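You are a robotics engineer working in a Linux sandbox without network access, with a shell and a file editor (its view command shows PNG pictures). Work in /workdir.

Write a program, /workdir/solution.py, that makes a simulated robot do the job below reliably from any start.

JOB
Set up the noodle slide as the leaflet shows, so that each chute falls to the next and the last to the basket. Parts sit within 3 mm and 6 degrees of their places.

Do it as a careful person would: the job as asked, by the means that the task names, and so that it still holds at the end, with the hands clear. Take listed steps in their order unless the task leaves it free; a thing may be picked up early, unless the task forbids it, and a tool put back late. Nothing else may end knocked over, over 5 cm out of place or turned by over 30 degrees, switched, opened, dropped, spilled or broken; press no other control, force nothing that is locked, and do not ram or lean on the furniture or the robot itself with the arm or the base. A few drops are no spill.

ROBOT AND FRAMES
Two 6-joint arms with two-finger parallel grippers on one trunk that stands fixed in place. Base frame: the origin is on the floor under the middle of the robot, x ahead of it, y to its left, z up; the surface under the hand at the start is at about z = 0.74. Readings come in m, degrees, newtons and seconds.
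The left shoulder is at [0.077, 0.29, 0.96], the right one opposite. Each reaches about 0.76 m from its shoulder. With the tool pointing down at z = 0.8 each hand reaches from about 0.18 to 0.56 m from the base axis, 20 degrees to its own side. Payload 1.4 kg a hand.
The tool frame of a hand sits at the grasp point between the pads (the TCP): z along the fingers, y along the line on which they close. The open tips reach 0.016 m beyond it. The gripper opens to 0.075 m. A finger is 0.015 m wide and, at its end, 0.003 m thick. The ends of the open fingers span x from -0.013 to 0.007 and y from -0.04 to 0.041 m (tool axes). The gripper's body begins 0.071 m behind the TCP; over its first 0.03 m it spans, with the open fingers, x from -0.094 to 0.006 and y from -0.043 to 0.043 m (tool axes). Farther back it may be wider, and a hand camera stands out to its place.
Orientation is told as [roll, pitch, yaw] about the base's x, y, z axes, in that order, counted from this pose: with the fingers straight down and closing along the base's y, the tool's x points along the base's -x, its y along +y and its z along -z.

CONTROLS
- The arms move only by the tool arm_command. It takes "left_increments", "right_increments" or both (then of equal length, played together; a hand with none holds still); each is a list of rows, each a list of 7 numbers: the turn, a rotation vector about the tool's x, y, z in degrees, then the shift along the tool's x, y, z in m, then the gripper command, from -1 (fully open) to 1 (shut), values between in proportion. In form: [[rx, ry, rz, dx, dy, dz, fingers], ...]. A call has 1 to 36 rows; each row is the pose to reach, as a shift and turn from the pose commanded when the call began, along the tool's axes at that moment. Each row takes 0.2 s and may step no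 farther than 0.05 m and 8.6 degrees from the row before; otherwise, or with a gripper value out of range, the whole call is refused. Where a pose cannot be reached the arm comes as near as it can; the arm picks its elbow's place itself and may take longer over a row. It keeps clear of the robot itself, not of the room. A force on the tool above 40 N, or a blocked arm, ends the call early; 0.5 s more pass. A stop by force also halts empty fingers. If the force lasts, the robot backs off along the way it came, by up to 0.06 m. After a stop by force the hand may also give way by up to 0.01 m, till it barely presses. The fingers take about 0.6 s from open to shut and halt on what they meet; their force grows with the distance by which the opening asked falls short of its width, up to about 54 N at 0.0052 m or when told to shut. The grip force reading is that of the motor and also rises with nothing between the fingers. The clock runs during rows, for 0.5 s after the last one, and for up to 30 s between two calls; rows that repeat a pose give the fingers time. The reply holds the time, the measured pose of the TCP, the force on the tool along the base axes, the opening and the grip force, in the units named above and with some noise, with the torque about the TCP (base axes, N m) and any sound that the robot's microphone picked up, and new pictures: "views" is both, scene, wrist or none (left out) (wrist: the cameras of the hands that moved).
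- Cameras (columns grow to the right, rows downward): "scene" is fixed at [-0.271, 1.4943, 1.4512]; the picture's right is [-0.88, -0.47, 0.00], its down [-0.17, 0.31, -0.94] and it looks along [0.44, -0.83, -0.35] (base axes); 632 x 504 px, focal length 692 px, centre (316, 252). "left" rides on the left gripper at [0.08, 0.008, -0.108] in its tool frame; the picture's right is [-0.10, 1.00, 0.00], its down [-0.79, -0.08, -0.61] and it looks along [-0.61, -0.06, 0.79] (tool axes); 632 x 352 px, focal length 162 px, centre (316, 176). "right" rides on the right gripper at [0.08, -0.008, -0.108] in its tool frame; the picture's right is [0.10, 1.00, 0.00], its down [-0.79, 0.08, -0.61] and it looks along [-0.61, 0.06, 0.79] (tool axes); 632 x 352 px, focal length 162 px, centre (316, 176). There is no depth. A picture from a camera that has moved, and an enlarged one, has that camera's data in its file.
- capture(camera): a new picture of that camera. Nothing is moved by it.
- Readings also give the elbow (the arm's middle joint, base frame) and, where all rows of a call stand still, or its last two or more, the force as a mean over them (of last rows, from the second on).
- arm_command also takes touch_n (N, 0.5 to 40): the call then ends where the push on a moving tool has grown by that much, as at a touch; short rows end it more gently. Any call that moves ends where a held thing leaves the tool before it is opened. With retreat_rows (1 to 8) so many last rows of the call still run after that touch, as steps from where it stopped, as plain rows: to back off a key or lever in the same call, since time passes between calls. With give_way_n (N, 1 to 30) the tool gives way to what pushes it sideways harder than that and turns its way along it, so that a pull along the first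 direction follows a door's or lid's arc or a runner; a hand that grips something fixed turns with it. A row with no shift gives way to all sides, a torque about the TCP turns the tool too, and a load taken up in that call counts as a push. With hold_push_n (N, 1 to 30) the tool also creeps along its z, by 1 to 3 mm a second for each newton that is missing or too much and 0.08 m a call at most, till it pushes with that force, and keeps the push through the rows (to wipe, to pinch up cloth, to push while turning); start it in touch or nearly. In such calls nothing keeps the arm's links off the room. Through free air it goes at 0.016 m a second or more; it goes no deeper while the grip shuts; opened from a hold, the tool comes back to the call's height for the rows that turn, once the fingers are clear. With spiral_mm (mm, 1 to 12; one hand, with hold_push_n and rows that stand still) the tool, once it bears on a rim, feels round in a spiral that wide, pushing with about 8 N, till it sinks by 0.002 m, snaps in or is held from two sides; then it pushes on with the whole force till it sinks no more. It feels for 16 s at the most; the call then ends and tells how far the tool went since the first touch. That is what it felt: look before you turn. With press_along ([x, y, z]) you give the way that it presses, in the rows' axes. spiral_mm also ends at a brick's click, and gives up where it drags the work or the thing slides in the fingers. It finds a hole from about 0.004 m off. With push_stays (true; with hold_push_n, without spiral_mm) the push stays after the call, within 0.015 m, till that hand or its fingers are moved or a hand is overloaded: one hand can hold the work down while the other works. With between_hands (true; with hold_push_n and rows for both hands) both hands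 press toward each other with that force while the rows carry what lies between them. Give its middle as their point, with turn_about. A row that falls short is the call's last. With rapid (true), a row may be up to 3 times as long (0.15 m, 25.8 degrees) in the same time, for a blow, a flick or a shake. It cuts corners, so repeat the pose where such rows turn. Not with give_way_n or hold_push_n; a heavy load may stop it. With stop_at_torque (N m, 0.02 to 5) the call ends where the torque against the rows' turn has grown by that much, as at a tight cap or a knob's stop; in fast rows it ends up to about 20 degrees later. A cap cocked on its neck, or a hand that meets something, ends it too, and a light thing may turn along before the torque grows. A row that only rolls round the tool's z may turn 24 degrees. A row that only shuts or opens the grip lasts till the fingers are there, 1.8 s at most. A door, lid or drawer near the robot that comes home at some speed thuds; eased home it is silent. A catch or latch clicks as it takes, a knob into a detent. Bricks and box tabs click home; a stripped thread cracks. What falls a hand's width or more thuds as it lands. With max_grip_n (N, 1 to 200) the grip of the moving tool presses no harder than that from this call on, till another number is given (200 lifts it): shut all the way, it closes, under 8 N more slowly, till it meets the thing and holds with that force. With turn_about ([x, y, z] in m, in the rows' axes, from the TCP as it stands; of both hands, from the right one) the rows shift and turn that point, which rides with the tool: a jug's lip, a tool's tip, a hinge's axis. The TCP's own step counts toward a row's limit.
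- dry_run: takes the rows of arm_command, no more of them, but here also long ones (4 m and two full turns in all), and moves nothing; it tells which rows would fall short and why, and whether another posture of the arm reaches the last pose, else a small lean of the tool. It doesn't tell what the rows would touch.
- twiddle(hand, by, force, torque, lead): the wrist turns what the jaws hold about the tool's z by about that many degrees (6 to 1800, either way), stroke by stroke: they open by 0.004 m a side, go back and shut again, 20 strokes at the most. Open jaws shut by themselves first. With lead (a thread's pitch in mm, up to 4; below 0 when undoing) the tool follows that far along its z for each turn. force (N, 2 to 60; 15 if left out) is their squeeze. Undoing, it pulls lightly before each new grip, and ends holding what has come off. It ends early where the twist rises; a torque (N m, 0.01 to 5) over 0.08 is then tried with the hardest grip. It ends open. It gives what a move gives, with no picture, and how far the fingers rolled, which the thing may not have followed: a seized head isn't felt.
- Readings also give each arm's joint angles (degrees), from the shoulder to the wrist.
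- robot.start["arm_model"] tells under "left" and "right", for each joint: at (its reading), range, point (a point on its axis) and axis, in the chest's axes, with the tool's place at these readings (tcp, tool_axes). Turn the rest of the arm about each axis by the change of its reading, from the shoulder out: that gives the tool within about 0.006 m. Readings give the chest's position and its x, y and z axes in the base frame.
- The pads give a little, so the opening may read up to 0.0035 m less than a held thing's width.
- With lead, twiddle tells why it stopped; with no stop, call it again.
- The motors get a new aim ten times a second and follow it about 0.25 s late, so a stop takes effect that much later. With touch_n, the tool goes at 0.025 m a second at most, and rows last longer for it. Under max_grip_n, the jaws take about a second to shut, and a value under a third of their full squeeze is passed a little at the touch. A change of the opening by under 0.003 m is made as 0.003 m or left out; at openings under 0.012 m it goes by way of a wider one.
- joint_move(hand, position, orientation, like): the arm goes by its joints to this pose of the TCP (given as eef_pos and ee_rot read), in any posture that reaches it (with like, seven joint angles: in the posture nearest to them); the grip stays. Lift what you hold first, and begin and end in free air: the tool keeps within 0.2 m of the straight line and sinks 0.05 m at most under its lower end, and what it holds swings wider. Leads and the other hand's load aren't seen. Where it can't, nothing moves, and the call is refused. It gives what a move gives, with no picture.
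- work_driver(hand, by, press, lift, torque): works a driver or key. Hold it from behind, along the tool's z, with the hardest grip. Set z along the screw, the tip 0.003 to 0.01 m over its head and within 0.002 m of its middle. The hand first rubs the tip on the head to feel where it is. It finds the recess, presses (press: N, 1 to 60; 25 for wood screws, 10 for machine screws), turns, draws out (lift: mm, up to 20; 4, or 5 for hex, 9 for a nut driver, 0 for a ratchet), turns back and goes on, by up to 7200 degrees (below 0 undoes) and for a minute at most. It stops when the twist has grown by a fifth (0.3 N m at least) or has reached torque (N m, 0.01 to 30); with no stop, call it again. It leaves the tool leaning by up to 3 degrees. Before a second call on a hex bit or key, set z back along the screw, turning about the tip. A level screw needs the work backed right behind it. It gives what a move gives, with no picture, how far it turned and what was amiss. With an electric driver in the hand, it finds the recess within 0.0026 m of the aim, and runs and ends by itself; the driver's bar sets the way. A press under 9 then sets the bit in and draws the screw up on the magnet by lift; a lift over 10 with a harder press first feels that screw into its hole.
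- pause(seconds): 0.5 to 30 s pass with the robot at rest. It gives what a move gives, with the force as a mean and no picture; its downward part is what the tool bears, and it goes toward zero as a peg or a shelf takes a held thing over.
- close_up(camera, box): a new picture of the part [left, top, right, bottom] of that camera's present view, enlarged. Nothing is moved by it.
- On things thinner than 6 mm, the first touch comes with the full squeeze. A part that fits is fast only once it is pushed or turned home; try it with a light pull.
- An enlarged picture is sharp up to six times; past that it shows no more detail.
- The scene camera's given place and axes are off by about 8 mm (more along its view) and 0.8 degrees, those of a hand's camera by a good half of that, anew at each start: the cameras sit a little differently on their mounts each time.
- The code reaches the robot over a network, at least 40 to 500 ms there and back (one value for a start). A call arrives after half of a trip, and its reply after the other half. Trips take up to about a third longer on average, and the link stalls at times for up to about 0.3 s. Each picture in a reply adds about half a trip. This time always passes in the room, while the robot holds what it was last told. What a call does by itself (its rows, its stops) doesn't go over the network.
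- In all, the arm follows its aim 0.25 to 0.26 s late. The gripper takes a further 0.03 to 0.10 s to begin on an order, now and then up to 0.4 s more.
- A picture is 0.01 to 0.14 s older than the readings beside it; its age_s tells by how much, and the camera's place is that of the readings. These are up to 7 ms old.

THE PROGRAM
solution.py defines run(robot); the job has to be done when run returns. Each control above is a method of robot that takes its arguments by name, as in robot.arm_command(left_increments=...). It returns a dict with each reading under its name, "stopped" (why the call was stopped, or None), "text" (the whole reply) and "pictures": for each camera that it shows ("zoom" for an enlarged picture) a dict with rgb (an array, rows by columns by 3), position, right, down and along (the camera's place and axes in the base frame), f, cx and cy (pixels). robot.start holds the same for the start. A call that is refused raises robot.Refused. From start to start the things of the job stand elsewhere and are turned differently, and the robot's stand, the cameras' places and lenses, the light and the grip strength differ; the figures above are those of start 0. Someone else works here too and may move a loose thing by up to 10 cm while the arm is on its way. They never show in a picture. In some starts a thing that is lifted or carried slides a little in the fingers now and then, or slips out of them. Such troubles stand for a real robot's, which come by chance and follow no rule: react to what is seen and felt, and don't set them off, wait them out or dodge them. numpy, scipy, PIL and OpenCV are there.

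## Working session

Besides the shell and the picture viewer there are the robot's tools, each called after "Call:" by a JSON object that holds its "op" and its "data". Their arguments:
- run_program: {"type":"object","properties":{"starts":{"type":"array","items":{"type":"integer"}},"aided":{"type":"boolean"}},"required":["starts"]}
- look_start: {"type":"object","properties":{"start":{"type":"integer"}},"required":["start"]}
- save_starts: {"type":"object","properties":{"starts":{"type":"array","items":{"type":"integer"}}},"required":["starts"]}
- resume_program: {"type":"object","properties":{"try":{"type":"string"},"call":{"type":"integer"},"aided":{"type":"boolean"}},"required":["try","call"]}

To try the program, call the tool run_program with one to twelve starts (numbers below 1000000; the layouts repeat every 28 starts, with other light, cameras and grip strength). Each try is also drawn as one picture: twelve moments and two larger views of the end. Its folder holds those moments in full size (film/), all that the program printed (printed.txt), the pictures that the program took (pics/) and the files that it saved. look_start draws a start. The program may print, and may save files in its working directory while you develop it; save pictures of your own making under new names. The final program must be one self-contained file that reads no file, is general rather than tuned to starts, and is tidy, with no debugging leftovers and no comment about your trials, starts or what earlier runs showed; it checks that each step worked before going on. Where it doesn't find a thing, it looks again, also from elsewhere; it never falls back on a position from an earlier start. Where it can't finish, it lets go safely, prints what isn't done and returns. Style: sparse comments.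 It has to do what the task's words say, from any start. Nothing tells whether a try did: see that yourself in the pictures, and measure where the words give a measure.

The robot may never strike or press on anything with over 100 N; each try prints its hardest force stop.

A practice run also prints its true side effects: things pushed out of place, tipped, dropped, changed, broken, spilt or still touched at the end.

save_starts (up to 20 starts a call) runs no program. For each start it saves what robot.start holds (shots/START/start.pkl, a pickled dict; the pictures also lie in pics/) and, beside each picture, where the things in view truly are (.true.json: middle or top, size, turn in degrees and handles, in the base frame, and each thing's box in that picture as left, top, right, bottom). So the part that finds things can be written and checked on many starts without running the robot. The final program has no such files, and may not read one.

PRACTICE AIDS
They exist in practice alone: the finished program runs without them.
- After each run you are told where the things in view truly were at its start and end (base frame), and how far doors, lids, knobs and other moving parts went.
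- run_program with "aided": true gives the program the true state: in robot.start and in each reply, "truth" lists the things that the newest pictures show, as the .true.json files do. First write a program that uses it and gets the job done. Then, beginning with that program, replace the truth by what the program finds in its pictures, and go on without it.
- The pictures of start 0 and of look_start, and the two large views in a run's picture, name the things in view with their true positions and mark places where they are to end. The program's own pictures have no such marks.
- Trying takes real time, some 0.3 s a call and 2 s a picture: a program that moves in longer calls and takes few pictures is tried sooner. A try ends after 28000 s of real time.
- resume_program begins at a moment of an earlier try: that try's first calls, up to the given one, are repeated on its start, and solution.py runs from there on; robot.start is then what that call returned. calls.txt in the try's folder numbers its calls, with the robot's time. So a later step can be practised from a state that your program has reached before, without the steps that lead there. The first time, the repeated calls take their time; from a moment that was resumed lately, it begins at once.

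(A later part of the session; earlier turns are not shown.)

```bash
cd /workdir; cat src/kin.py src/shape.py src/colour.py
```

```text
"""Sets up the noodle slide: finds the parts by their shapes, then fits them one by one."""
import contextlib
import math

import cv2
import numpy as np
from numpy.linalg import inv
from scipy import ndimage, spatial
from scipy.sparse import csgraph
from scipy.spatial.transform import Rotation

# ---------------------------------------------------------------- geometry

rad, deg = np.radians, np.degrees
EX, EY, EZ = np.eye(3)
TOOL_DOWN = np.diag([-1.0, 1.0, -1.0])
CORNERS = np.array([(x, y, z) for x in (-1, 1) for y in (-1, 1) for z in (-1, 1)])


def rot(v):
    v = np.asarray(v, float)
    return Rotation.from_rotvec(v.reshape(-1, 3)).as_matrix().reshape(v.shape[:-1] + (3, 3))


def about(axis, angle):
    return rot(np.multiply.outer(angle, axis))


def rotvec(T):
    return Rotation.from_matrix(T[..., :3, :3]).as_rotvec()


def pose(R=np.eye(3), p=(0, 0, 0)):
    T = np.zeros(np.broadcast_shapes(np.shape(R)[:-2], np.shape(p)[:-1]) + (4, 4))
    T[..., :3, :3], T[..., :3, 3], T[..., 3, 3] = R, p, 1
    return T


def shift(x=0.0, y=0.0, z=0.0):
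    return pose(p=(x, y, z))


def upright(p, yaw=0.0):
    return pose(about(EZ, yaw), p)


def apply(T, P):
    return np.asarray(P, float) @ T[..., :3, :3].swapaxes(-1, -2) + (T[..., None, :3, 3] if T.ndim > 2 else T[:3, 3])


def norm(v):
    return np.linalg.norm(v, axis=-1)


def unit(v):
    return np.asarray(v, float) / np.maximum(norm(v)[..., None], 1e-12)


def ramp(x, zero, one):
    return np.clip((x - zero) / (one - zero), 0, 1)


def wrap(a, period=2 * math.pi):
    return (a + period / 2) % period - period / 2


def yaw_of(T):
    return np.arctan2(T[..., 1, 0] - T[..., 0, 1], T[..., 0, 0] + T[..., 1, 1])


def tilt_of(T):
    return np.arccos(np.clip(T[..., 2, 2], -1, 1))


def moved(T, d):
    return pose(T[..., :3, :3], T[..., :3, 3] + d)


def nudge(T, d):
    return T @ pose(rot(d[..., 3:]), d[..., :3])


def offset(A, B):
    D = inv(A) @ B
    return np.concatenate([D[..., :3, 3], rotvec(D)], -1)


def blend(A, B, s):
    return nudge(A, np.multiply.outer(s, offset(A, B)))


def hand_axes(heading, lean, side_lean=0.0):
    """Fingers down, leant forward by `lean`, forward being `heading`."""
    return about(EZ, heading) @ about(EX, side_lean) @ about(-EY, lean) @ TOOL_DOWN


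def grid(*axes):
    return np.stack(np.meshgrid(*axes, indexing='ij'), -1).reshape(-1, len(axes))


# -------------------------------------------------------------- kinematics

class Chain:
    """One arm. Angles in radians; zero is upper arm upright, forearm and tool level."""
    UPPER, FORE, FORE_BEND = 0.264, math.hypot(0.245, 0.06), math.atan2(0.245, 0.06)
    LINK, TOOL, OFFSET, SHOULDER = 0.074, 0.1663, 0.044, 0.02
    LOW = rad([-148, -88, -70, -88, -88, -118])
    HIGH = rad([148, 118, 85, 88, 88, 118])
    AXES = np.array([EZ, EY, EY, EY, -EZ, EX])
    POINTS = np.array([[0, 0, 0], [0.02, 0, 0], [0.02, 0, 0.264], [0.265, 0, 0.324],
                       [0.339, 0, 0.324], [0.339, 0, 0.324]])
    HOME = pose(np.array([[0, 0, 1.0], [0, 1, 0], [-1, 0, 0]]), (0.5053, 0, 0.28))

    def __init__(self, sign):
        self.root = np.array([0.06, 0.3 * sign, 0.96])

    def links(self, q):
        T, out = pose(p=self.root), []
        for axis, point, angle in zip(self.AXES, self.POINTS, np.moveaxis(q, -1, 0)):
            R = about(axis, angle)
            T = T @ pose(R, point - R @ point)
            out.append(T)
        return out

    def fk(self, q):
        return self.links(q)[-1] @ self.HOME

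    def jacobian(self, q):
        """The tool's motion, in its own axes, for each joint's."""
        links = self.links(q)
        local = inv(links[-1] @ self.HOME) @ links
        axes = np.einsum('nij,nj->ni', local[:, :3, :3], self.AXES)
        points = apply(local, self.POINTS[:, None])[:, 0]
        return np.c_[np.cross(points, axes), axes].T

    def ik(self, T, longest=np.inf):
        """Joint angles for tool poses; not numbers beyond the arm's length, unless `longest` holds the elbow bent."""
        x, y, z, p = np.moveaxis(T[..., :3, :], -1, 0)
        wx, wy, wz = np.moveaxis(p - self.TOOL * z - self.OFFSET * x - self.root, -1, 0)
        q1 = np.arctan2(wy, wx)
        c, s = np.cos(q1), np.sin(q1)
        q5 = np.arcsin(np.clip(s * z[..., 0] - c * z[..., 1], -1, 1))
        pitch = np.arctan2(-z[..., 2], c * z[..., 0] + s * z[..., 1])
        r, h = np.hypot(wx, wy) - self.SHOULDER - self.LINK * np.cos(pitch), wz + self.LINK * np.sin(pitch)
        k = (r * r + h * h - self.UPPER ** 2 - self.FORE ** 2) / (2 * self.UPPER * self.FORE)
        k = np.minimum(k, longest)
        bend = np.arccos(np.where(np.abs(k) < 1, k, np.nan))
        q2 = np.arctan2(r, h) - np.arctan2(self.FORE * np.sin(bend), self.UPPER + self.FORE * k)
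        q3 = bend - self.FORE_BEND
        up = np.stack([c * np.sin(pitch), s * np.sin(pitch), np.cos(pitch)], -1)
        q6 = np.arctan2((y * up).sum(-1), -(x * up).sum(-1))
        return np.stack([q1, q2, q3, wrap(pitch - q2 - q3), q5, q6], -1)

    def margin(self, q):
        return np.nan_to_num(np.minimum(q - self.LOW, self.HIGH - q).min(-1), nan=-1.0)


# ------------------------------------------------------------------ shapes

PAINTS = 10
OTHER, GREEN, CREAM, WHITE, BLUE, NAVY, YELLOW, RED, BROWN, BLACK = range(PAINTS)


class Shape:
    """Triangles, which hide things, and edges, which are sought in pictures."""

    def __init__(self, *lofts, sharp=True):
        self.tris, self.paint, self.ends, self.normals, self.inward, self.sides = (
            np.concatenate(column) for column in zip(*lofts))
        bend = (self.normals[:, 0] * self.normals[:, 1]).sum(1)
        self.crease = (bend < math.cos(rad(28))) & sharp | (self.sides[:, 0] != self.sides[:, 1])
        self.points = np.unique(self.tris.reshape(-1, 3), axis=0)
        self.low, self.high = self.points.min(0), self.points.max(0)
        self.middle = (self.low + self.high) / 2


def loft(rings, paint, ghost=()):
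    """Skin over rings (mm). Ghost bands only lend their direction to the edges."""
    A = np.asarray(rings, float) / 1000
    B = np.roll(A, -1, 1)
    bands, n = len(A) - 1, A.shape[1]
    paint = np.asarray(paint)
    paint = np.broadcast_to(paint[:, None] if paint.ndim == 1 else paint, (bands, n))
    normal = unit(np.cross(B[1:] - A[:-1], A[1:] - B[:-1]))
    centre = (A[:-1] + B[:-1] + A[1:] + B[1:]) / 4
    real = np.array([k not in ghost for k in range(bands)])
    tris = np.concatenate([np.stack([A[:-1], B[:-1], B[1:]], 2)[real],
                           np.stack([A[:-1], B[1:], A[1:]], 2)[real]]).reshape(-1, 3, 3)
    tri_paint = np.concatenate([paint[real]] * 2).ravel()
    solid = norm(np.cross(tris[:, 1] - tris[:, 0], tris[:, 2] - tris[:, 0])) > 1e-10

    def pairs(F):
        F = F.reshape(bands, n, -1)
        both = [np.stack([F[:-1], F[1:]], 2), np.stack([np.roll(F, 1, 1), F], 2)[real]]
        return np.concatenate(both).reshape(-1, 2, F.shape[-1])

    ends = np.concatenate([np.stack([A[1:-1], B[1:-1]], 2), np.stack([A[:-1], A[1:]], 2)[real]]).reshape(-1, 2, 3)
    along = unit(ends[:, 1] - ends[:, 0])[:, None]
    inward = pairs(centre) - ends[:, :1]
    inward = unit(inward - along * (inward * along).sum(2, keepdims=True))
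    keep = norm(ends[:, 1] - ends[:, 0]) > 1e-5
    return tris[solid], tri_paint[solid], ends[keep], pairs(normal)[keep], inward[keep], pairs(paint)[keep, :, 0]


def turned(profile, paint, at=(0, 0), ghost=(), n=32):
    a = np.arange(n) * 2 * math.pi / n
    return loft([np.c_[at[0] + r * np.cos(a), at[1] + r * np.sin(a), np.full(n, z)] for r, z in profile], paint, ghost)


def squared(profile, paint, at=(0, 0), ghost=()):
    corners = ((1, -1), (1, 1), (-1, 1), (-1, -1))
    return loft([[(at[0] + i * x, at[1] + j * y, z) for i, j in corners] for x, y, z in profile], paint, ghost)


def peg(half, foot, top, paint, around, at=(0, 0)):
    tip, neck = half - 1.5, top - 2.3
    profile = [(half + 1, half + 1, foot), (half, half, foot), (half, half, neck), (tip, tip, top), (0, 0, top)]
    return squared(profile, [around] + [paint] * 3, at, ghost=[0])


def pierced(outer, holes, z, paint):
    """A level face (mm) with convex holes."""
    points = np.concatenate([outer] + holes)
    tris = points[spatial.Delaunay(points).simplices]
    for hole in holes:
        tris = tris[spatial.Delaunay(hole).find_simplex(tris.mean(1)) < 0]
    tris = np.concatenate([tris, np.full((len(tris), 3, 1), z)], 2) / 1000
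    none = np.zeros((0, 2, 3))
    return tris, np.full(len(tris), paint), none, none, none, np.zeros((0, 2), int)


def cast(origin, rays, tris):
    """Nearest triangle along each ray: its distance in ray lengths, and its index."""
    a, b, c = (tris[:, i] - origin for i in range(3))
    planes = np.stack([np.cross(a, b), np.cross(b, c), np.cross(c, a)])
    volume = (planes[0] * c).sum(1)
    u, v, w = rays.astype(np.float32) @ (planes * np.where(volume < 0, -1, 1)[:, None]).transpose(0, 2, 1).astype(np.float32)
    inside = (u >= 0) & (v >= 0) & (w >= 0) & (np.abs(volume) > 1e-13)
    reach = np.where(inside, np.abs(volume).astype(np.float32) / np.maximum(u + v + w, 1e-20), np.inf)
    nearest = reach.argmin(1)
    return reach[np.arange(len(rays)), nearest], nearest


def solid(half_x, half_y, bottom, top, corner=0.0, at=(0, 0), frame=np.eye(4)):
    """A block (mm) with rounded upright corners, for keeping clear of."""
    return (frame @ pose(p=np.r_[at, (bottom + top) / 2] / 1000),
            np.array([half_x, half_y, (top - bottom) / 2]) / 1000, corner / 1000)


def rod(radius, bottom, top, at=(0, 0)):
    return solid(radius, radius, bottom, top, radius, at)


def placed(solids, T):
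    return [(T @ frame, half, corner) for frame, half, corner in solids]


def distance(points, block):
    frame, half, corner = block
    q = np.abs((points - frame[:3, 3]) @ frame[:3, :3]) - half
    x, y, z = q[..., 0] + corner, q[..., 1] + corner, q[..., 2]
    flat = np.hypot(np.maximum(x, 0), np.maximum(y, 0)) + np.minimum(np.maximum(x, y), 0) - corner
    return np.hypot(np.maximum(flat, 0), np.maximum(z, 0)) + np.minimum(np.maximum(flat, z), 0)


def clearance(centres, radii, solids, most=0.03):
    """The least gap between each row of balls and the solids."""
    least, middle = np.full(len(centres), most), centres.mean(1)
    size = (norm(centres - middle[:, None]) + radii).max(1)
    for block in solids:
        near = np.flatnonzero((distance(middle, block) - size < least) & (least > -0.005))
        least[near] = np.minimum(least[near], (distance(centres[near], block) - radii).min(1))
    return least


# ----------------------------------------------------------------- colours

def chroma(rgb):
    level = np.log(np.asarray(rgb, np.float32) + 8)
    return level[..., ::2] - level[..., 1:2]


def grey_of(rgb):
    """The camera's colour cast, from the pale things in a whole picture."""
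    c = chroma(rgb[::3, ::3]).reshape(-1, 2)
    pale = (np.abs(c).max(1) < 0.25) & (rgb[::3, ::3].mean(2).ravel() > 110)
    if pale.sum() < 200:
        return np.array([0.02, -0.06], np.float32)
    c = c[pale]
    return np.median(c[c[:, 1] > np.percentile(c[:, 1], 50)], 0)


def likeness(rgb, grey):
    """How much each colour looks like each paint, from 0 to 1; the paint is the last axis."""
    c = chroma(rgb) - grey
    hue, depth = np.degrees(np.arctan2(c[..., 1], c[..., 0])), np.hypot(c[..., 0], c[..., 1])
    light = np.asarray(rgb, np.float32).mean(-1)

    def near(middle, half, soft=8):
        return ramp(np.abs(wrap(hue - middle, 360)), half + soft, half)

    out = np.zeros(hue.shape + (PAINTS,), np.float32)
    out[..., GREEN] = near(-118, 21, 6) * ramp(depth, 0.15, 0.35)
    out[..., CREAM] = near(-80, 17) * ramp(depth, 0.03, 0.10) * ramp(depth, 1.1, 0.8) * ramp(light, 25, 50)
    out[..., WHITE] = np.maximum(ramp(depth, 0.2, 0.1), near(-30, 28) * ramp(depth, 0.42, 0.3)) * ramp(light, 45, 85)
    out[..., BLUE] = near(168, 26) * ramp(depth, 0.05, 0.14) * ramp(light, 8, 20)
    out[..., NAVY] = near(72, 60) * ramp(depth, 0.12, 0.3)
    out[..., YELLOW] = near(-74, 12) * ramp(depth, 0.65, 0.95) * ramp(light, 15, 35)
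    out[..., RED] = near(-12, 11) * ramp(depth, 0.35, 0.6)
    out[..., BROWN] = near(-42, 12) * ramp(depth, 0.2, 0.35) * ramp(light, 150, 110)
    out[..., BLACK] = ramp(depth, 0.4, 0.25) * ramp(light, 125, 85)
    return out
```

```bash
cd /workdir; cat src/fit.py
```

```text
# ------------------------------------------------- fitting shapes to pictures

def spread(metres, degrees):
    """Covariance of a pose, along and about its own axes."""
    return np.diag(np.r_[np.broadcast_to(metres, 3), rad(np.broadcast_to(degrees, 3))] ** 2)


def carried(D):
    """Maps a small motion of a frame to that of a frame fixed to it at D."""
    R, (x, y, z), out = D[:3, :3].T, D[:3, 3], np.zeros((6, 6))
    out[:3, :3], out[:3, 3:], out[3:, 3:] = R, R @ np.array([[0, z, -y], [-z, 0, x], [y, -x, 0]]), R
    return out


def felt_at(D, doubt):
    return carried(D) @ doubt @ carried(D).T


def level_doubt(T, metres, degrees):
    """A doubt given along and about the room's axes, in those of the pose T."""
    return felt_at(pose(T[:3, :3]), spread(metres, degrees))


class Body:
    """A pose, maybe riding on another body."""

    def __init__(self, T, shape=None, parent=None):
        self.T, self.shape, self.parent = T, shape, parent
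        self.match, self.detail, self.seen = 0.0, 0.0, 0

    def place(self):
        return self.T if self.parent is None else self.parent.place() @ self.T

    def chain(self):
        return [self] + (self.parent.chain() if self.parent else [])

    def step(self, d):
        self.T = nudge(self.T, d)

    def lever(self, place):
        return carried(inv(self.place()) @ place)

    def corners(self, margin=0.0):
        return apply(self.place(), self.shape.middle + CORNERS * (self.shape.high - self.shape.middle + margin))


class View:
    """A picture taken by a camera, which is a body; `screen` holds what of the robot may be in the way."""

    def __init__(self, picture, camera, grey, screen=()):
        self.rgb, self.camera, self.grey, self.screen = picture['rgb'], camera, grey, list(screen)
        self.f, self.centre = picture['f'], np.array([picture['cx'], picture['cy']]) - 0.5
        self.size = np.array(self.rgb.shape[1::-1])
        self.n = picture.get('n')  #DBG
        self.smooth = cv2.GaussianBlur(self.rgb.astype(np.float32), (0, 0), 0.7)

    def pixels(self, X):
        return self.centre + self.f * X[..., :2] / np.maximum(X[..., 2:], 1e-3)

    def project(self, P):
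        return self.pixels(apply(inv(self.camera.place()), P))

    def rays(self, pixels):
        d = (np.asarray(pixels, float) - self.centre) / self.f
        return np.concatenate([d, np.ones(d.shape[:-1] + (1,))], -1)

    def on_level(self, pixels, z):
        T = self.camera.place()
        d = self.rays(pixels) @ T[:3, :3].T
        return T[:3, 3] + d * ((z - T[2, 3]) / np.minimum(d[..., 2:], -1e-6))

    def inside(self, pixels, border=0):
        return ((pixels >= border) & (pixels <= self.size - 1 - border)).all(-1)

    def box_round(self, points):
        """The smallest sharp part of the view that holds the points."""
        p = np.clip(self.project(points), 0, self.size)
        half = self.size / 2 * np.clip((np.ptp(p, axis=0) / self.size).max(), 1 / 6, 1)
        middle = np.clip((p.min(0) + p.max(0)) / 2, half, self.size - half)
        return [int(round(v)) for v in (*(middle - half), *(middle + half))]

    def trace(self, rays, bodies):
        """Depth and paint of what each ray meets first."""
        depth, paint = np.full(len(rays), np.inf), np.zeros(len(rays), int)
        camera = self.camera.place()
        for body in list(bodies) + self.screen:
            D = inv(body.place()) @ camera
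            local = rays @ D[:3, :3].T
            step = 1 / np.where(np.abs(local) < 1e-9, 1e-9, local)
            a, b = (body.shape.low - D[:3, 3]) * step, (body.shape.high - D[:3, 3]) * step
            near = np.flatnonzero(np.maximum(np.minimum(a, b).max(1), 0) <= np.maximum(a, b).min(1))
            for i in np.array_split(near, len(near) // 4000 + 1) if len(near) else ():
                d, tri = cast(D[:3, 3], local[i], body.shape.tris)
                wins = d < depth[i]
                depth[i[wins]], paint[i[wins]] = d[wins], body.shape.paint[tri[wins]]
        return depth, paint


class Outline:
    """Points on a body's visible edges in a view, and the picture's edges near them."""

    def __init__(self, view, body, bodies, spacing=4.0):
        self.view, self.body = view, body
        shape, D = body.shape, inv(view.camera.place()) @ body.place()
        facing = (shape.normals * (inv(D)[:3, 3] - shape.ends[:, :1])).sum(2) > 0
        rim = facing[:, 0] != facing[:, 1]
        edges = np.flatnonzero(rim | facing.all(1) & shape.crease)
        ends = apply(D, shape.ends[edges])
        length = norm(ends[:, 1] - ends[:, 0]) * view.f / np.maximum(ends[..., 2].min(1), 0.08)
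        count = np.ceil(length / spacing).astype(int)
        e = np.repeat(edges, count)
        s = (np.arange(len(e)) - np.repeat(np.cumsum(count) - count, count) + 0.5) / np.repeat(count, count)
        along = shape.ends[e, 1] - shape.ends[e, 0]
        P = shape.ends[e, 0] + s[:, None] * along
        X = apply(D, P)
        p = view.pixels(X)
        tangent = view.pixels(apply(D, P + 1e-4 * unit(along))) - p
        normal = unit(tangent)[:, ::-1] * [1, -1]
        face = np.where(facing[e, 0], 0, 1)
        into = view.pixels(apply(D, P + 1e-4 * shape.inward[e, face])) - p
        normal *= np.where((normal * into).sum(1) > 0, -1, 1)[:, None]
        cell = np.c_[np.floor(p / (0.7 * spacing)), np.round(1.3 * normal)]
        keep = np.flatnonzero((X[:, 2] > 0.03) & view.inside(p, 3))
        if len(keep):
            keep = keep[view.trace(view.rays(p[keep]), bodies)[0] > X[keep, 2] - 0.0008]
            keep = keep[np.unique(cell[keep], axis=0, return_index=True)[1]]
        faint = ~rim[e] & (shape.sides[e, 0] == shape.sides[e, 1])
        if len(keep):
            i, j = keep[spatial.cKDTree(p[keep]).query_pairs(4.5, output_type='ndarray')].T
            gap = np.abs(((p[i] - p[j]) * normal[i]).sum(1))
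            crowded = (np.abs((normal[i] * normal[j]).sum(1)) > 0.9) & (gap > 0.6) & (gap < 3.2)
            keep = keep[~(faint[keep] & np.isin(keep, np.r_[i[crowded], j[crowded]]))]
        self.P, self.p, self.normal, self.rim = P[keep], p[keep], normal[keep], rim[e[keep]]
        self.sheen = int(0.002 * view.f / max(D[2, 3], 0.1))  # so far in, a glossy flank mirrors its surroundings
        beside = np.concatenate([self.p - 2 * self.normal, self.p + 2 * self.normal])
        self.inner, self.outer = view.trace(view.rays(beside), bodies if len(keep) else [])[1].reshape(2, -1)

    def __len__(self):
        return len(self.P)

    def search(self, reach):
        """The likeliest edges on each normal: where they lie, and how well they suit."""
        t = np.arange(-reach - 3 - self.sheen, reach + 4, dtype=np.float32)
        line = self.p[:, None] + t[:, None] * self.normal[:, None]
        side = self.normal[:, None, ::-1] * [1, -1]
        colour = sum(cv2.remap(self.view.smooth, (line + k * side).astype(np.float32), None, cv2.INTER_LINEAR,
                               borderMode=cv2.BORDER_REPLICATE) for k in (-1.5, 0, 1.5)) / 3
        painted = self.paint_suits(colour)
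        t, line, colour = t[self.sheen:], line[:, self.sheen:], colour[:, self.sheen:]
        slope = norm(colour[:, 3:-1] - colour[:, 1:-3]) / 2
        before, at, after = slope[:, :-2], slope[:, 1:-1], slope[:, 2:]
        contrast = at / (2.5 + 0.03 * colour[:, 3:-3].mean(2))
        suits = np.where((at > before) & (at >= after), contrast ** 3 / (1 + contrast ** 3), 0)
        suits *= painted * self.view.inside(line[:, 3:-3], 2)
        where = t[3:-3] + 0.5 * (before - after) / np.minimum(before - 2 * at + after, -1e-6)
        best = np.argsort(-suits, axis=1)[:, :max(5, reach // 4)]
        self.where, self.suits = np.take_along_axis(where, best, 1), np.take_along_axis(suits, best, 1)

    def paint_suits(self, colour):
        like, rows = likeness(colour, self.view.grey), np.arange(len(colour))
        inner, outer, k = self.inner[:, None], self.outer[:, None], self.sheen
        own, shade = like[rows, :, self.inner], 0.6 * ramp(colour.max(2), 75, 45)
        within = np.where(inner == OTHER, 0.5, np.maximum(own[:, k + 1:-5], 0.6 * own[:, 1:-5 - k] * self.rim[:, None]))
        foreign = 1 - own[:, k + 5:-1] * np.where(np.isin(inner, (WHITE, CREAM, BLACK)), 0.5, 1)
        beyond = np.where(outer == OTHER, foreign, like[rows, k + 5:-1, self.outer])
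        return (0.05 + 0.95 * np.maximum(within, shade[:, k + 1:-5])) * (0.25 + 0.75 * np.maximum(beyond, shade[:, k + 5:-1]))

    def linearise(self):
        """How far each point has moved along its normal, and the derivative by the body's pose."""
        D = inv(self.view.camera.place()) @ self.body.place()
        X = apply(D, self.P)
        z = np.maximum(X[:, 2:], 1e-2)
        g = np.c_[self.normal, -(self.normal * X[:, :2] / z).sum(1)] * self.view.f / z @ D[:3, :3]
        return ((self.view.pixels(X) - self.p) * self.normal).sum(1), np.c_[g, np.cross(self.P, g)]

    def pull(self, now, width):
        """Weight of each point, and the way to the edge that it most likely belongs to."""
        gap = self.where - now[..., None]
        w = self.suits * np.exp(-0.5 * (gap / np.reshape(width, (-1, 1))) ** 2)
        total = w.sum(-1)
        return total / (total + 0.15), (w * gap).sum(-1) / (total + 1e-9)

    def trust(self, width):
        """Neighbouring points err together, so each counts for less than one."""
        return 1 / ((0.5 + 0.3 * width) ** 2 * max(4.0, len(self) / 40))


def outlines_of(views, bodies, sought, reach):
    outlines = [o for o in (Outline(v, b, bodies) for v in views for b in sought) if len(o)]
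    for outline in outlines:
        outline.search(reach)
    return outlines


def grade(sought, outlines):
    for body in sought:
        own = [o for o in outlines if o.body is body]
        weight = np.concatenate([o.pull(o.linearise()[0], 1.0)[0] for o in own] + [[0]])
        rim = np.concatenate([o.rim for o in own] + [[True]])
        body.seen, body.match, body.detail = rim.sum(), np.mean(weight[rim] > 0.5), weight.mean()


def motion(body, place, free):
    """How a frame at `place` that is fixed to the body moves with each of the free bodies."""
    out = np.zeros((6, 6 * len(free)))
    for link in body.chain() if body else ():
        if link in free:
            k = 6 * free.index(link)
            out[:, k:k + 6] = link.lever(place)
    return out


def fit(views, bodies, sought, free, doubt, reaches, rounds=5):
    """Moves the free bodies till the sought ones suit the views. Gives the step and the new doubt."""
    stiffness, taken = inv(doubt), np.zeros(len(doubt))
    for stage, reach in enumerate(reaches):
        outlines = outlines_of(views, bodies, sought, reach)
        levers = [motion(o.body, o.body.place(), free) - motion(o.view.camera, o.body.place(), free) for o in outlines]
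        limits = [1.5 + 2 * np.sqrt(np.abs((J @ (M @ inv(stiffness) @ M.T) * J).sum(1)))
                  for M, (_, J) in zip(levers, map(Outline.linearise, outlines))]
        last = reaches[stage + 1] / 3 if stage + 1 < len(reaches) else 0.8
        for widest in np.geomspace(reach / 2, last, rounds):
            H, b = stiffness.copy(), -stiffness @ taken
            for outline, M, limit in zip(outlines, levers, limits):
                now, J = outline.linearise()
                width = np.minimum(limit, widest)
                weight, gap = outline.pull(now, width)
                weight *= outline.trust(width)
                H += M.T @ (J.T @ (J * weight[:, None])) @ M
                b += M.T @ (J.T @ (weight * gap))
            doubt = inv(H)
            step = doubt @ b
            taken += step
            for body, d in zip(free, step.reshape(-1, 6)):
                body.step(d)
    grade(sought, outlines)
    return taken, (doubt + doubt.T) / 2


def cast_about(views, bodies, body, doubt, reach, starts=40):
    """Moves one body to the best of the poses that are reached from many starts within its doubt."""
    outlines = outlines_of(views, bodies, [body], reach)
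    slopes, stiffness = [o.linearise()[1] for o in outlines], inv(doubt)
    x = np.random.default_rng(0).multivariate_normal(np.zeros(6), doubt, starts)
    x[0] = 0
    for width in np.geomspace(reach / 5, 1.5, 10):
        H, b = np.tile(stiffness, (starts, 1, 1)), -x @ stiffness
        worth = (x * b).sum(1) / 2
        for outline, J in zip(outlines, slopes):
            weight, gap = outline.pull(x @ J.T, width)
            worth += weight.sum(1) / 2
            weight *= outline.trust(width)
            H += (J.T * weight[:, None]) @ J
            b += (weight * gap) @ J
        x = x + np.linalg.solve(H, b[..., None])[..., 0]
    body.step(x[worth.argmax()])


class Belief:
    """The joint doubt of all uncertain bodies: a Kalman filter on their poses."""

    def __init__(self):
        self.bodies, self.doubt = [], np.zeros((0, 0))

    def rows(self, bodies):
        return np.array([6 * self.bodies.index(b) + k for b in bodies for k in range(6)], int)

    def add(self, body, doubt):
        self.drop(body)
        self.bodies = self.bodies + [body]
        self.doubt = np.pad(self.doubt, (0, 6))
        self.loosen(body, doubt)
        return body

    def drop(self, *bodies):
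        others = [b for b in self.bodies if b not in bodies]
        self.bodies, self.doubt = others, self.doubt[np.ix_(*[self.rows(others)] * 2)]

    def loosen(self, body, doubt, keep=1.0):
        rows = self.rows([body])
        self.doubt[rows] *= keep
        self.doubt[:, rows] *= keep
        self.doubt[np.ix_(rows, rows)] += doubt

    def lever(self, body, frame):
        return motion(body, body.place(), self.bodies) - motion(frame, body.place(), self.bodies)

    def doubt_of(self, body, frame=None):
        M = self.lever(body, frame)
        return M @ self.doubt @ M.T

    def hang(self, body, parent):
        """Gives a body another parent, leaving it where it is."""
        F = np.eye(len(self.doubt))
        F[self.rows([body])] = self.lever(body, parent)
        self.doubt = F @ self.doubt @ F.T
        body.T, body.parent = inv(parent.place()) @ body.place() if parent else body.place(), parent
        self.loosen(body, spread(2e-5, 0.002))

    def freeze(self, body):
        """A copy that stays behind, yet still profits from what is learnt later."""
        copy = self.add(Body(np.eye(4), parent=body), np.zeros((6, 6)))
        self.hang(copy, None)
        return copy

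    def save(self):
        return self.bodies, self.doubt.copy(), [dict(vars(b)) for b in self.bodies]

    def restore(self, saved):
        self.bodies, self.doubt = saved[0], saved[1].copy()
        for body, state in zip(self.bodies, saved[2]):
            vars(body).update(state)

    def fit(self, views, bodies, sought, reaches):
        links = [link for body in [v.camera for v in views] + list(sought) for link in body.chain()]
        free = [b for b in self.bodies if b in links]
        rows = self.rows(free)
        before = self.doubt[np.ix_(rows, rows)]
        taken, after = fit(views, bodies, sought, free, before, reaches)
        gain = np.linalg.solve(before, self.doubt[rows]).T
        for body, d in zip(self.bodies, (gain @ taken).reshape(-1, 6)):
            if body not in free:
                body.step(d)
        self.doubt = self.doubt - gain @ (before - after) @ gain.T
        self.doubt = (self.doubt + self.doubt.T) / 2
```

```bash
cd /workdir; cat src/parts.py src/arm.py
```

```text
# ---------------------------------------------------------------- the hand (mm)

OPEN = 0.075
FINGER = np.array([(-72, -93, 19, 12), (-64, -93, 21, 12), (-48, -59, 19, 8), (-35, -45, 14, 7), (-20, -31, 7.5, 6),
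                   (-2, -19, 4, 4), (15, -6.5, 2, 2)])  # z, x of the back edge, thickness in front and behind


def fingers_shape(width):
    lofts, y = [], 500 * width
    for s in 1, -1:
        rings = np.array([[(6, s * y, z), (6, s * (y + front), z), (x, s * (y + back), z), (x, s * y, z)][::s]
                          for z, x, front, back in FINGER])
        lofts.append(loft([np.tile(rings[0].mean(0), (4, 1)), *rings, np.tile(rings[-1].mean(0), (4, 1))], BLACK))
    return Shape(*lofts)


PALM = Shape(squared([(0, 0, -96), (50, 46, -96), (50, 46, -70), (0, 0, -70)], BLACK, (-42, 0)),
             turned([(0, -210), (32, -210), (32, -96), (0, -96)], BLACK, (-44, 0), n=8))
CAMERA_HOUSING = Shape(turned([(0, -139), (17, -129), (17, -111), (0, -101)], BLACK, (89, 0), n=8))


def hand_balls(width):
    """Centres and radii, with some room to spare, of balls that fill the hand."""
    balls = [(x, y, -82, 18) for x in (-81, -56, -31, -7) for y in (-30, -10, 10, 30)]
    balls += [(-44, 0, z, 35) for z in (-115, -145, -175)] + [(-80, 0, -112, 22), (89, 9, -120, 18), (89, -9, -120, 18)]
    balls += [(x, 0, -123, 12) for x in (0, 20, 40, 60)]
    for z in 14, 8, 1, -7, -16, -27, -39, -52, -64:
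        back, r = np.interp(z, FINGER[:, 0], FINGER[:, 1]), max(np.interp(z, FINGER[:, 0], FINGER[:, 2]) / 2, 1.5)
        for x in np.linspace(6 - r, back + r, int((6 - back) / max(7, 1.8 * r)) + 1):
            balls += [(x, s * (500 * width + r), z, r + 2 - z / 35) for s in (1, -1)]
    balls = np.array(balls) / 1000
    return balls[:, :3], balls[:, 3]


# ----------------------------------------------------------------- the toy (mm)

TABLE, DECK = 0.74, 22
PEGS = (-35, -70), (-95, 25), (0, 85)
RECESSES = (-28, 7.5), (42, 7.5), (112, 7.5)
PUMP_POCKET, BASKET_POCKET = (120, 85, 21, 26), (90, -70, 44.25, 29.7)
RECESS_DEPTH, POCKET_DEPTH, PEG_HEIGHT = 7.5, 15, 12
POST_HEIGHT, PUMP_HEIGHT, RISER_HEIGHT = 50, 50, 205
TROUGH = pose(about(EY, rad(5)), (0, 0, 0.03565))


def base_shape():
    a = np.arange(24) * math.pi / 12
    circle = np.c_[np.cos(a), np.sin(a)]
    square = np.array([(1, -1), (1, 0), (1, 1), (0, 1), (-1, 1), (-1, 0), (-1, -1), (0, -1)])
    lofts, holes = [squared([(0, 0, 3), (150, 118, 3), (150, 118, DECK), (0, 0, DECK)], BLUE, ghost=[2])], []
    lofts += [peg(6, DECK, DECK + PEG_HEIGHT, GREEN, BLUE, at) for at in PEGS]
    for at in RECESSES:
        floor = DECK - RECESS_DEPTH
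        lofts.append(turned([(25, DECK), (24, DECK), (24, floor), (0, floor)], BLUE, at, ghost=[0]))
        holes.append(circle * 24.3 + at)
    for x, y, a, b in PUMP_POCKET, BASKET_POCKET:
        floor = DECK - POCKET_DEPTH
        lofts.append(squared([(a + 1, b + 1, DECK), (a, b, DECK), (a, b, floor), (0, 0, floor)], BLUE, (x, y), [0]))
        holes.append(square * (a, b) + (x, y))
    return Shape(*lofts, pierced(square * (150, 118), holes, DECK, BLUE))


def chute_shape():
    a = np.linspace(0, math.pi, 15)

    def bowl(r):
        return np.r_[[(-r, 8)], np.c_[-r * np.cos(a), -r * np.sin(a)], [(r, 8)]]

    def ring(section, x):
        return 1000 * apply(TROUGH, np.c_[np.full(len(section), x), section] / 1000)

    def wall(outer, inner, x):
        return ring(np.r_[bowl(outer), [(18.8, 8)], bowl(inner)[::-1], [(-18.8, 8)]], x)

    def seam(x, way):
        rings = [ring(np.r_[bowl(r), bowl(r)[::-1]], x) for r in (20, 18.8, 17)]
        return loft(rings[::way], [GREEN, CREAM][::way], ghost=[0, 1])

    dam, hub = bowl(17.01), np.zeros((17, 2))
    return Shape(loft([wall(18.8, 18.8, -85), wall(20, 17, -85), wall(20, 17, 85), wall(18.8, 18.8, 85)],
                      [[GREEN] * 17 + [CREAM] * 18 + [GREEN]] * 3), seam(-85, 1), seam(85, 1),
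                 loft([ring(hub, -84.99), ring(dam, -84.99), ring(dam, -81.5), ring(hub, -81.5)], CREAM),
                 turned([(0, 0), (14, 0), (14, 17.6)], GREEN))


def chute_walls():
    staves = [solid(85, 3.5, -20, -17, frame=TROUGH @ pose(about(EX, rad(a)))) for a in range(-80, 81, 20)]
    sides = [solid(85, 1.5, -3, 8, at=(0, y), frame=TROUGH) for y in (-18.5, 18.5)]
    return staves + sides + [solid(1.75, 17, -15, 8, at=(-83.25, 0), frame=TROUGH), rod(14, 0, 17)]


def spout_shape():
    section = [(2.8, 14.1), (5, 15), (5.9, 17.2), (5.9, 22.8), (5, 25), (2.8, 25.9)]
    section += [(-y, z) for y, z in section[::-1]]
    return Shape(turned([(0, 0), (10.9, 0), (10.9, 25.8), (10.3, 27.2), (8.9, 27.8), (0, 27.8)], YELLOW),
                 turned([(0, 0), (4.9, 0), (7.35, 3.9), (7.35, 24.5), (6.6, 26.3), (4.85, 27), (0, 27)], YELLOW, (51.8, 0)),
                 loft([[(x, y, z) for y, z in section] for x in (7.5, 49)], YELLOW), sharp=False)


def grasps(points, width, headings, best_lean, side_leans=(0,), backs=(0, 6), spares=(17,), frame=np.eye(4), cost=0):
    """Rows of: tool pose in the part's frame, width there, opening to come with, cost, whether too rough for fitting."""
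    choices = grid(range(len(points)), range(len(backs)), range(len(spares)), headings, np.arange(-120, 121, 7.5), side_leans)
    (k, b, s), (heading, lean, side) = choices[:, :3].astype(int).T, choices[:, 3:].T
    tools = frame @ pose(hand_axes(rad(heading), rad(lean), rad(side)), np.array(points)[k] / 1000)
    tools = tools @ pose(p=np.outer(np.array(backs)[b], -EZ / 1000))
    total = cost + 0.3 * k + 0.7 * b + 2.5 * s + ((lean - best_lean) / 40) ** 2 + np.minimum((side / 20) ** 2, 1)
    return tools, np.full(len(k), width / 1000), np.minimum((width + np.array(spares)[s]) / 1000, OPEN), total, np.full(len(k), cost >= ROUGH)


class Kind:
    """`turns`: how many ways round it looks alike. `ups`: which of its directions may point up when it lies still."""

    def __init__(self, name, shape, solids, turns, ups=(EZ,), yaws=(0, 360), floor=0, paints=None):
        self.name, self.shape, self.solids, self.yaws, self.round = name, shape, solids, rad(yaws), turns > 4
        self.turns, self.floor = upright((0, 0, 0), np.arange(turns) * 2 * math.pi / turns), floor / 1000
        self.rests = [self.resting(Rotation.align_vectors([EZ], [up])[0].as_matrix()) for up in ups]
        self.paints = paints or sorted(set(shape.paint))
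        self.core, self.skin = self.dots(0.6, 0.02), self.dots(1, 0.016)

    def resting(self, R):
        """The pose, turned so, that stands on the origin."""
        return pose(R, -(R @ self.shape.middle) * (1, 1, 0) - (self.shape.points @ R[2]).min() * EZ)

    def dots(self, scale, gap):
        dots = np.concatenate([apply(frame, grid(*[np.linspace(-h, h, int(2 * h / gap) + 2)
                                                   for h in scale * (half - 0.3 * corner * (EX + EY))]))
                               for frame, half, corner in self.solids])
        return dots[(np.abs(dots - self.shape.middle) < self.shape.high - self.shape.middle + 0.025).all(1)]

    def fitted(self, entry, slack, force, *families, untouched=slice(0), walls=None, wobble=0.15):
        """`entry`: how deep it goes into its place; `slack`: how far off it may be as it enters (mm)."""
        self.entry, self.slack, self.force, self.pegged = entry / 1000, slack / 1000, force, entry == PEG_HEIGHT
        self.play = np.r_[[0.0002 if self.pegged else self.slack] * 2, 0.0001, rad([wobble, wobble, 2.5])]
        tools, widths, openings, costs, rough = (np.concatenate(column) for column in zip(*families))
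        free = np.zeros(len(tools), bool)
        for opening in np.unique(openings):
            centres, radii = hand_balls(opening)
            free[openings == opening] = clearance(apply(tools[openings == opening], centres), radii, walls or self.solids) > 0
        pads = np.array([(x, s, z) for z in range(-20, 16, 5) for s in (500, -500) for x in (6, np.interp(z, FINGER[:, 0], FINGER[:, 1]))])
        pads = pads * np.where([0, 1, 0], widths[:, None, None], 1) / 1000
        free &= clearance(apply(tools, pads), 0, self.solids[untouched]) > -0.0005
        self.grasps, self.widths, self.openings, self.costs, self.rough = (a[free] for a in (tools, widths, openings, costs, rough))
        keys = np.round((self.turns[:, None] @ self.grasps).reshape(len(self.turns), -1, 16) @ np.sqrt(np.arange(2, 18)), 7)
        self.family = np.unique(keys.min(0), return_inverse=True)[1]
        return self


def tray(name, paint, *beside):
    a = rad(np.arange(4)[:, None] * 90 + [0, 30, 60, 90]).ravel()
    centres, ways = np.repeat([(1, 1), (-1, 1), (-1, -1), (1, -1)], 4, 0) * (98, 148), np.c_[np.cos(a), np.sin(a)]
    rings = [np.c_[centres * (r > 0) + r * ways, np.full(16, z)] for r, z in ((0, 0), (14, 0), (17, 10), (15, 13), (10, 5), (0, 5))]
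    rims = [solid(4, 165, 0, 13, at=(s * 111, 0)) for s in (1, -1)] + [solid(115, 4, 0, 13, at=(0, s * 161)) for s in (1, -1)]
    return Kind(name, Shape(loft(rings, paint), sharp=False), [solid(115, 165, 0, 5), *rims, *beside], 1, yaws=(-25, 25), floor=5)


def leaflet():
    slant = pose(about(EY, rad(28)))
    rings = [1000 * apply(slant, np.array([(x, -y, z), (x, y, z), (-x, y, z), (-x, -y, z)]) / 1000)
             for x, y, z in ((0, 0, 0), (1, 210, 0), (1, 210, 297), (0, 0, 297))]
    return Kind('leaflet', Shape(loft(rings, WHITE)), [solid(8, 212, 0, 300, at=(4, 0), frame=slant)], 1,
                yaws=(-30, 30), paints=[OTHER])


ROUND, CROSSWISE, ROUGH = np.arange(0, 360, 15), np.array([0, 180]), 4
SIDES, ALL_FACES = [EZ, EY, -EY, -EZ], [EZ, EX, EY, -EZ]
ALONG_TROUGH = TROUGH @ pose(about(EY, math.pi / 2))
BASE = Kind('base', base_shape(), [solid(150, 118, -20, DECK)] + [solid(6, 6, DECK, DECK + PEG_HEIGHT, at=at) for at in PEGS],
            1, floor=DECK)
CLOTHS = solid(150, 150, 0, 60, at=(0, -355))
FIXTURES = tray('red tray', RED, CLOTHS), tray('brown tray', BROWN), leaflet()
POST = Kind('post', Shape(turned([(0, 0), (13.5, 0), (13.1, 6), (13.1, 40), (13.55, 50), (0, 50)], GREEN),
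                          peg(6, 50, 62, CREAM, GREEN)), [rod(13.5, 0, 50), solid(6, 6, 50, 62)], 4, [EZ, EX]
            ).fitted(PEG_HEIGHT, 1.7, 200, grasps([(0, 0, 22), (0, 0, 30)], 26, ROUND, 22, spares=(17, 9)))
CUP = Kind('cup', Shape(turned([(0, 0), (21.2, 0), (27.2, 49.8), (24.45, 49.8), (19, 5), (0, 5)], [OTHER] * 2 + [NAVY] * 3)),
           [rod(24, 0, 25), rod(27, 25, 50)], 24, [EZ, (1, 0, 0.12), -EZ], paints=[NAVY]
           ).fitted(RECESS_DEPTH, 1.8, 25, grasps([(0, 0, 38)], 53, ROUND, 10, spares=(17, 10)))
DISH = Kind('dish', Shape(turned([(0, 0), (22.5, 0), (22.5, 24), (19.8, 24), (19.8, 15), (0, 15)], [OTHER] * 2 + [WHITE] * 2 + [OTHER])),
            [rod(22.5, 0, 24)], 24, paints=[GREEN]
            ).fitted(RECESS_DEPTH, 1.5, 30, grasps([(0, 0, 27)], 45, ROUND, 5, backs=[0]))
PUMP = Kind('pump', Shape(squared([(0, 0, 0), (20, 25, 0), (20, 25, 50), (4.4, 4.4, 50), (4.4, 4.4, 38), (0, 0, 38)], WHITE)),
            [solid(20, 25, 0, 50)], 2, ALL_FACES
            ).fitted(POCKET_DEPTH, 1.0, 40, grasps([(0, 0, 36), (0, 10, 36), (0, -10, 36)], 40, CROSSWISE + 90, 15, spares=(17, 9)),
                     grasps([(0, 0, 36), (8, 0, 36), (-8, 0, 36)], 50, CROSSWISE, 15, spares=(17, 9)))
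BASKET = Kind('basket', Shape(squared([(0, 0, 0), (42.5, 28, 0), (42.5, 28, 38), (39.5, 25, 38), (39.5, 25, 3), (0, 0, 3)], WHITE)),
              [solid(42.5, 28, 0, 38)], 2, ALL_FACES
              ).fitted(POCKET_DEPTH, 1.7, 30, grasps([(0, 0, 36), (15, 0, 36), (-15, 0, 36)], 56, CROSSWISE, 10, backs=[0]),
                       grasps([(41, 0, 28), (-41, 0, 28)], 3, CROSSWISE + 90, 10, backs=[0], cost=4),
                       grasps([(0, 26.5, 28), (0, -26.5, 28)], 3, CROSSWISE, 10, backs=[0], cost=4),
                       walls=[solid(42.5, 28, 0, 3)] + [wall for s in (1, -1) for wall in (
                           solid(1.5, 28, 0, 38, at=(41 * s, 0)), solid(42.5, 1.5, 0, 38, at=(0, 26.5 * s)))])
ON_AXIS = [(x, 0, 0) for x in (0, 20, -20, 40, -40)]
CHUTE = Kind('chute', chute_shape(),
             [rod(14, 0, 18), solid(7, 20, -85, 85, at=(-1, 0), frame=ALONG_TROUGH), solid(14, 19.5, -85, 85, 14, (6, 0), ALONG_TROUGH)],
             1, [TROUGH[:3, :3] @ up if up is not EZ else up for up in (EZ, (0, 1, 0.17), (0, -1, 0.17), -EZ)]
             ).fitted(PEG_HEIGHT, 1.7, 200, grasps(ON_AXIS, 40, CROSSWISE, 10, frame=TROUGH),
                      grasps(ON_AXIS, 41, CROSSWISE, 10, (-20, -10, 10, 20), backs=[-1], frame=TROUGH),
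                      grasps([(0, 0, -4), (0, 0, -1)], 28, CROSSWISE + 90, 120, (-15, 0, 15), (8,), frame=pose(about(EX, math.pi)), cost=ROUGH),
                      grasps([(0, 0, 22)], 44.5, CROSSWISE, 10, (-98, -90, -82, 82, 90, 98), (10, 15), cost=ROUGH),
                      grasps([(x, y, 11) for x in (0, 40, -40) for y in (18.5, -18.5)], 3.5, CROSSWISE, 10, (-12, 0, 12), [0],
                             frame=TROUGH, cost=ROUGH + 1),
                      grasps([(-83.25, y, z) for y, z in ((0, 6), (4, 8), (-4, 8))], 3, CROSSWISE + 90, 20, backs=(0, 4),
                             frame=TROUGH, cost=ROUGH + 2), walls=chute_walls())
RISER = Kind('riser', Shape(turned([(0, 12), (7.5, 12), (7.5, 193), (0, 193)], WHITE), peg(4.5, 193, 205, WHITE, WHITE),
                            squared([(0, 0, 0), (3, 3, 0), (4.5, 4.5, 2.3), (4.5, 4.5, 12)], WHITE)),
             [rod(7.5, 0, 205)], 4, [EZ, EX]
             ).fitted(PEG_HEIGHT, 1.6, 200, grasps([(0, 0, z) for z in (70, 95, 120, 145, 170)], 15, ROUND, 50, backs=(0, 11)), wobble=2)
SPOUT = Kind('spout', spout_shape(), [rod(11, 0, 28), rod(7.5, 0, 27, (52, 0)), solid(26, 6, 14, 26, at=(26, 0))], 1, SIDES
             ).fitted(PEG_HEIGHT, 1.6, 200, grasps([(0, 0, 20)], 22, np.arange(0, 360, 7.5), 20, backs=(0, 7, 10, 13), spares=(17, 9)),
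                      grasps([(24.2, 0, 17)], 70, CROSSWISE + 90, 20, backs=(0, 7), cost=2),
                      untouched=slice(1, 3), wobble=2)
STOCK = {PUMP: 1, BASKET: 1, CUP: 2, DISH: 1, POST: 6, CHUTE: 3, RISER: 1, SPOUT: 1}


class Part(Body):
    def __init__(self, kind, T):
        super().__init__(T, kind.shape)
        self.kind, self.home = kind, None

    def solids(self):
        return placed(self.kind.solids, self.place())


class Slot:
    """Where a part belongs: on the base, or on the part in an earlier slot."""

    def __init__(self, name, kind, on=None, at=(0, 0), z=0, yaw=0):
        self.name, self.kind, self.on, self.part = name, kind, on, None
        self.T = upright(np.r_[at, z] / 1000, rad(yaw))
        self.home = self.T if on is None else on.home @ self.T


def leaflet_steps():
    pump = Slot('pump', PUMP, None, PUMP_POCKET[:2], DECK - POCKET_DEPTH)
    steps = [pump, Slot('basket', BASKET, None, BASKET_POCKET[:2], DECK - POCKET_DEPTH)]
    steps += [Slot(kind.name, kind, None, at, DECK - RECESS_DEPTH) for kind, at in zip((CUP, CUP, DISH), RECESSES[1:] + RECESSES[:1])]
    towers = [Slot('post', POST, None, at, DECK) for at in PEGS]
    steps += towers
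    for name, yaw in ('lowest chute', 0), ('middle chute', -90), ('highest chute', 180):
        steps.append(Slot(name, CHUTE, towers[0], z=POST_HEIGHT, yaw=yaw))
        towers = [Slot('post', POST, below, z=POST_HEIGHT) for below in towers[1:]]
        steps += towers
    riser = Slot('riser', RISER, pump, z=PUMP_HEIGHT - PEG_HEIGHT)
    return steps + [riser, Slot('spout', SPOUT, riser, z=RISER_HEIGHT - PEG_HEIGHT, yaw=180)]


# -------------------------------------------------------------------- the robot

class Setback(Exception):
    """A step that did not work out."""


def camera_of(picture):
    U, _, V = np.linalg.svd(np.c_[picture['right'], picture['down'], picture['along']])
    return pose(U @ V, picture['position'])


class Eye:
    def __init__(self, robot, name, camera):
        self.robot, self.name, self.camera = robot, name, camera
        first = robot.start['pictures'][name]
        self.whole = View(first, camera, grey_of(first['rgb']))

    def picture(self, box):
        return self.robot.close_up(camera=self.name, box=box)['pictures']['zoom']


class Joints(Body):
    """The tool's pose by the joints' readings, whose errors are learnt."""

    def __init__(self, arm):
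        super().__init__(None)
        self.arm, self.read, self.error = arm, np.zeros(6), np.zeros(6)

    def step(self, d):
        self.error = self.error + d
        self.T = self.arm.fk(self.read + self.error)

    def lever(self, place):
        return carried(inv(self.T) @ place) @ self.arm.jacobian(self.read + self.error)


class Arm(Chain):
    """Angles are the true ones: the readings with the learnt errors put right."""
    FLEX = spread(0.0008, 0.2)
    BALLS = [(1, (0.02, 0, 0.17), 0.06), (2, (0.04, 0, 0.29), 0.06), (2, (0.11, 0, 0.324), 0.05),
             (2, (0.19, 0, 0.324), 0.05), (2, (0.265, 0, 0.324), 0.055), (3, (0.3, 0, 0.36), 0.045),
             (3, (0.339, 0, 0.384), 0.05)]

    def __init__(self, robot, side, belief):
        self.robot, self.side, self.belief, self.sign = robot, side, belief, 1 if side == 'left' else -1
        super().__init__(self.sign)
        self.joints = belief.add(Joints(self), np.eye(6) * rad(2) ** 2)
        self.hand = belief.add(Body(np.eye(4), PALM, self.joints), self.FLEX)
        self.fingers = belief.add(Body(np.eye(4), None, self.hand), spread(0.0006, 0.3))
        self.note(robot.start)
        self.aim, self.opening, self.held, self.held_width = self.reading, OPEN, None, 0.0
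        self.mount = inv(self.reading) @ camera_of(robot.start['pictures'][side])
        self.eye = Eye(robot, side, belief.add(Body(self.mount, None, self.hand), spread(0.004, 0.5)))
        self.parking = rad([25 * self.sign, -35, 25, 25, 0, 0])

    @property
    def q(self):
        return self.joints.read + self.joints.error

    @property
    def tool(self):
        return self.fingers.place()

    def solve(self, tools):
        """Joint angles that come as near to the tool poses as the joints allow."""
        q = self.ik(tools @ inv(self.hand.T @ self.fingers.T), math.cos(rad(12)))
        return np.clip(q, self.LOW + self.joints.error + rad(1), self.HIGH + self.joints.error - rad(1))

    def note(self, reply):
        turn = Rotation.from_euler('xyz', reply[self.side + '_ee_rot'], degrees=True).as_matrix()
        self.width, self.force = reply[self.side + '_width'], np.array(reply[self.side + '_ft_force'])
        self.fingers.shape = fingers_shape(self.width)
        before = self.joints.read
        self.read(pose(turn @ TOOL_DOWN, reply[self.side + '_eef_pos']))
        keep = 0.95 * math.exp(-norm(self.joints.read - before) / rad(25))
        self.hand.T = blend(np.eye(4), self.hand.T, keep)
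        self.belief.loosen(self.hand, (1 - keep ** 2) * self.FLEX, keep)

    def read(self, T):
        q = self.ik(T)
        self.reading, self.joints.read = T, q if np.isfinite(q).all() else self.joints.read
        self.joints.step(0)

    def balls(self, q, width):
        """Balls that fill the arm and the hand, for rows of joint angles."""
        links, (centres, radii) = self.links(q), hand_balls(width)
        centres = [apply(links[k], [point]) for k, point, _ in self.BALLS] + [apply(links[-1] @ self.HOME, centres)]
        return np.concatenate(centres, -2), np.r_[[r for _, _, r in self.BALLS], radii]

    def view(self, points=None, box=None):
        picture = self.eye.picture(box or self.eye.whole.box_round(points))
        self.read(camera_of(picture) @ inv(self.mount))
        return View(picture, self.eye.camera, self.eye.whole.grey, [self.hand, self.fingers])

    def send(self, poses, **options):
        """Rows toward poses as they would be read."""
        fingers = 1 - 2 * self.opening / OPEN
        rows = [[float(v) for v in (*deg(d[3:]), *d[:3], fingers)] for d in offset(self.aim, np.array(poses))]
        try:
            reply = self.robot.arm_command(**{self.side + '_increments': rows}, **options)
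        except self.robot.Refused as why:
            raise Setback(why)
        self.note(reply)
        self.aim = self.reading if reply['stopped'] else poses[-1]
        if reply['stopped']:
            raise Setback(reply['stopped'])

    def rows(self, start, path, pace):
        """Rows along a path of joint angles, easing in and out."""
        path = np.concatenate([np.linspace(a, b, int(np.abs(b - a).max() / rad(3)) + 2)[1:]
                               for a, b in zip([self.ik(start) + self.joints.error, *path], path)])
        poses = np.r_[[start], self.fk(path - self.joints.error)]
        gaps = offset(poses[:-1], poses[1:])
        length = np.r_[0, np.cumsum(np.maximum(norm(gaps[:, :3]), norm(gaps[:, 3:]) / rad(200)) / pace + 1e-9)]
        count = int(length[-1]) + (3 if length[-1] > 0.7 else 1)
        speed = np.minimum(np.minimum(np.arange(count) + 1, np.arange(count)[::-1] + 1), 3)
        s = np.interp(np.cumsum(speed) / speed.sum() * length[-1], length, np.arange(len(length)))
        k = np.minimum(s.astype(int), len(gaps) - 1)
        return list(nudge(poses[k], gaps[k] * (s - k)[:, None]))

    def follow(self, *legs, pace=0.03, rest=4, **options):
        """Goes along paths of joint angles, one after the other, and comes to rest."""
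        rows = [self.aim]
        for leg in legs:
            rows += self.rows(rows[-1], leg, pace)
        rows = rows[1:] + rows[-1:] * rest
        for k in range(0, len(rows), 36):
            self.send(rows[k:k + 36], **options)
        lag = offset(self.aim, self.reading)
        if norm(lag[:3]) > 0.02 or norm(lag[3:]) > rad(5):
            say('LAG', mmdeg(lag))  #DBG
            self.aim = self.reading
            raise Setback('the arm fell short')

    def straight(self, *tools, **options):
        """Goes in straight lines through tool poses."""
        tools = [self.fk(self.ik(self.aim) + self.joints.error) @ self.hand.T @ self.fingers.T, *tools]
        self.follow(*[self.solve(blend(a, b, np.linspace(0, 1, 7)[1:])) for a, b in zip(tools, tools[1:])], **options)

    def grip(self, opening, force=200):
        self.opening = opening
        self.send([self.aim] * 4, max_grip_n=force)
```

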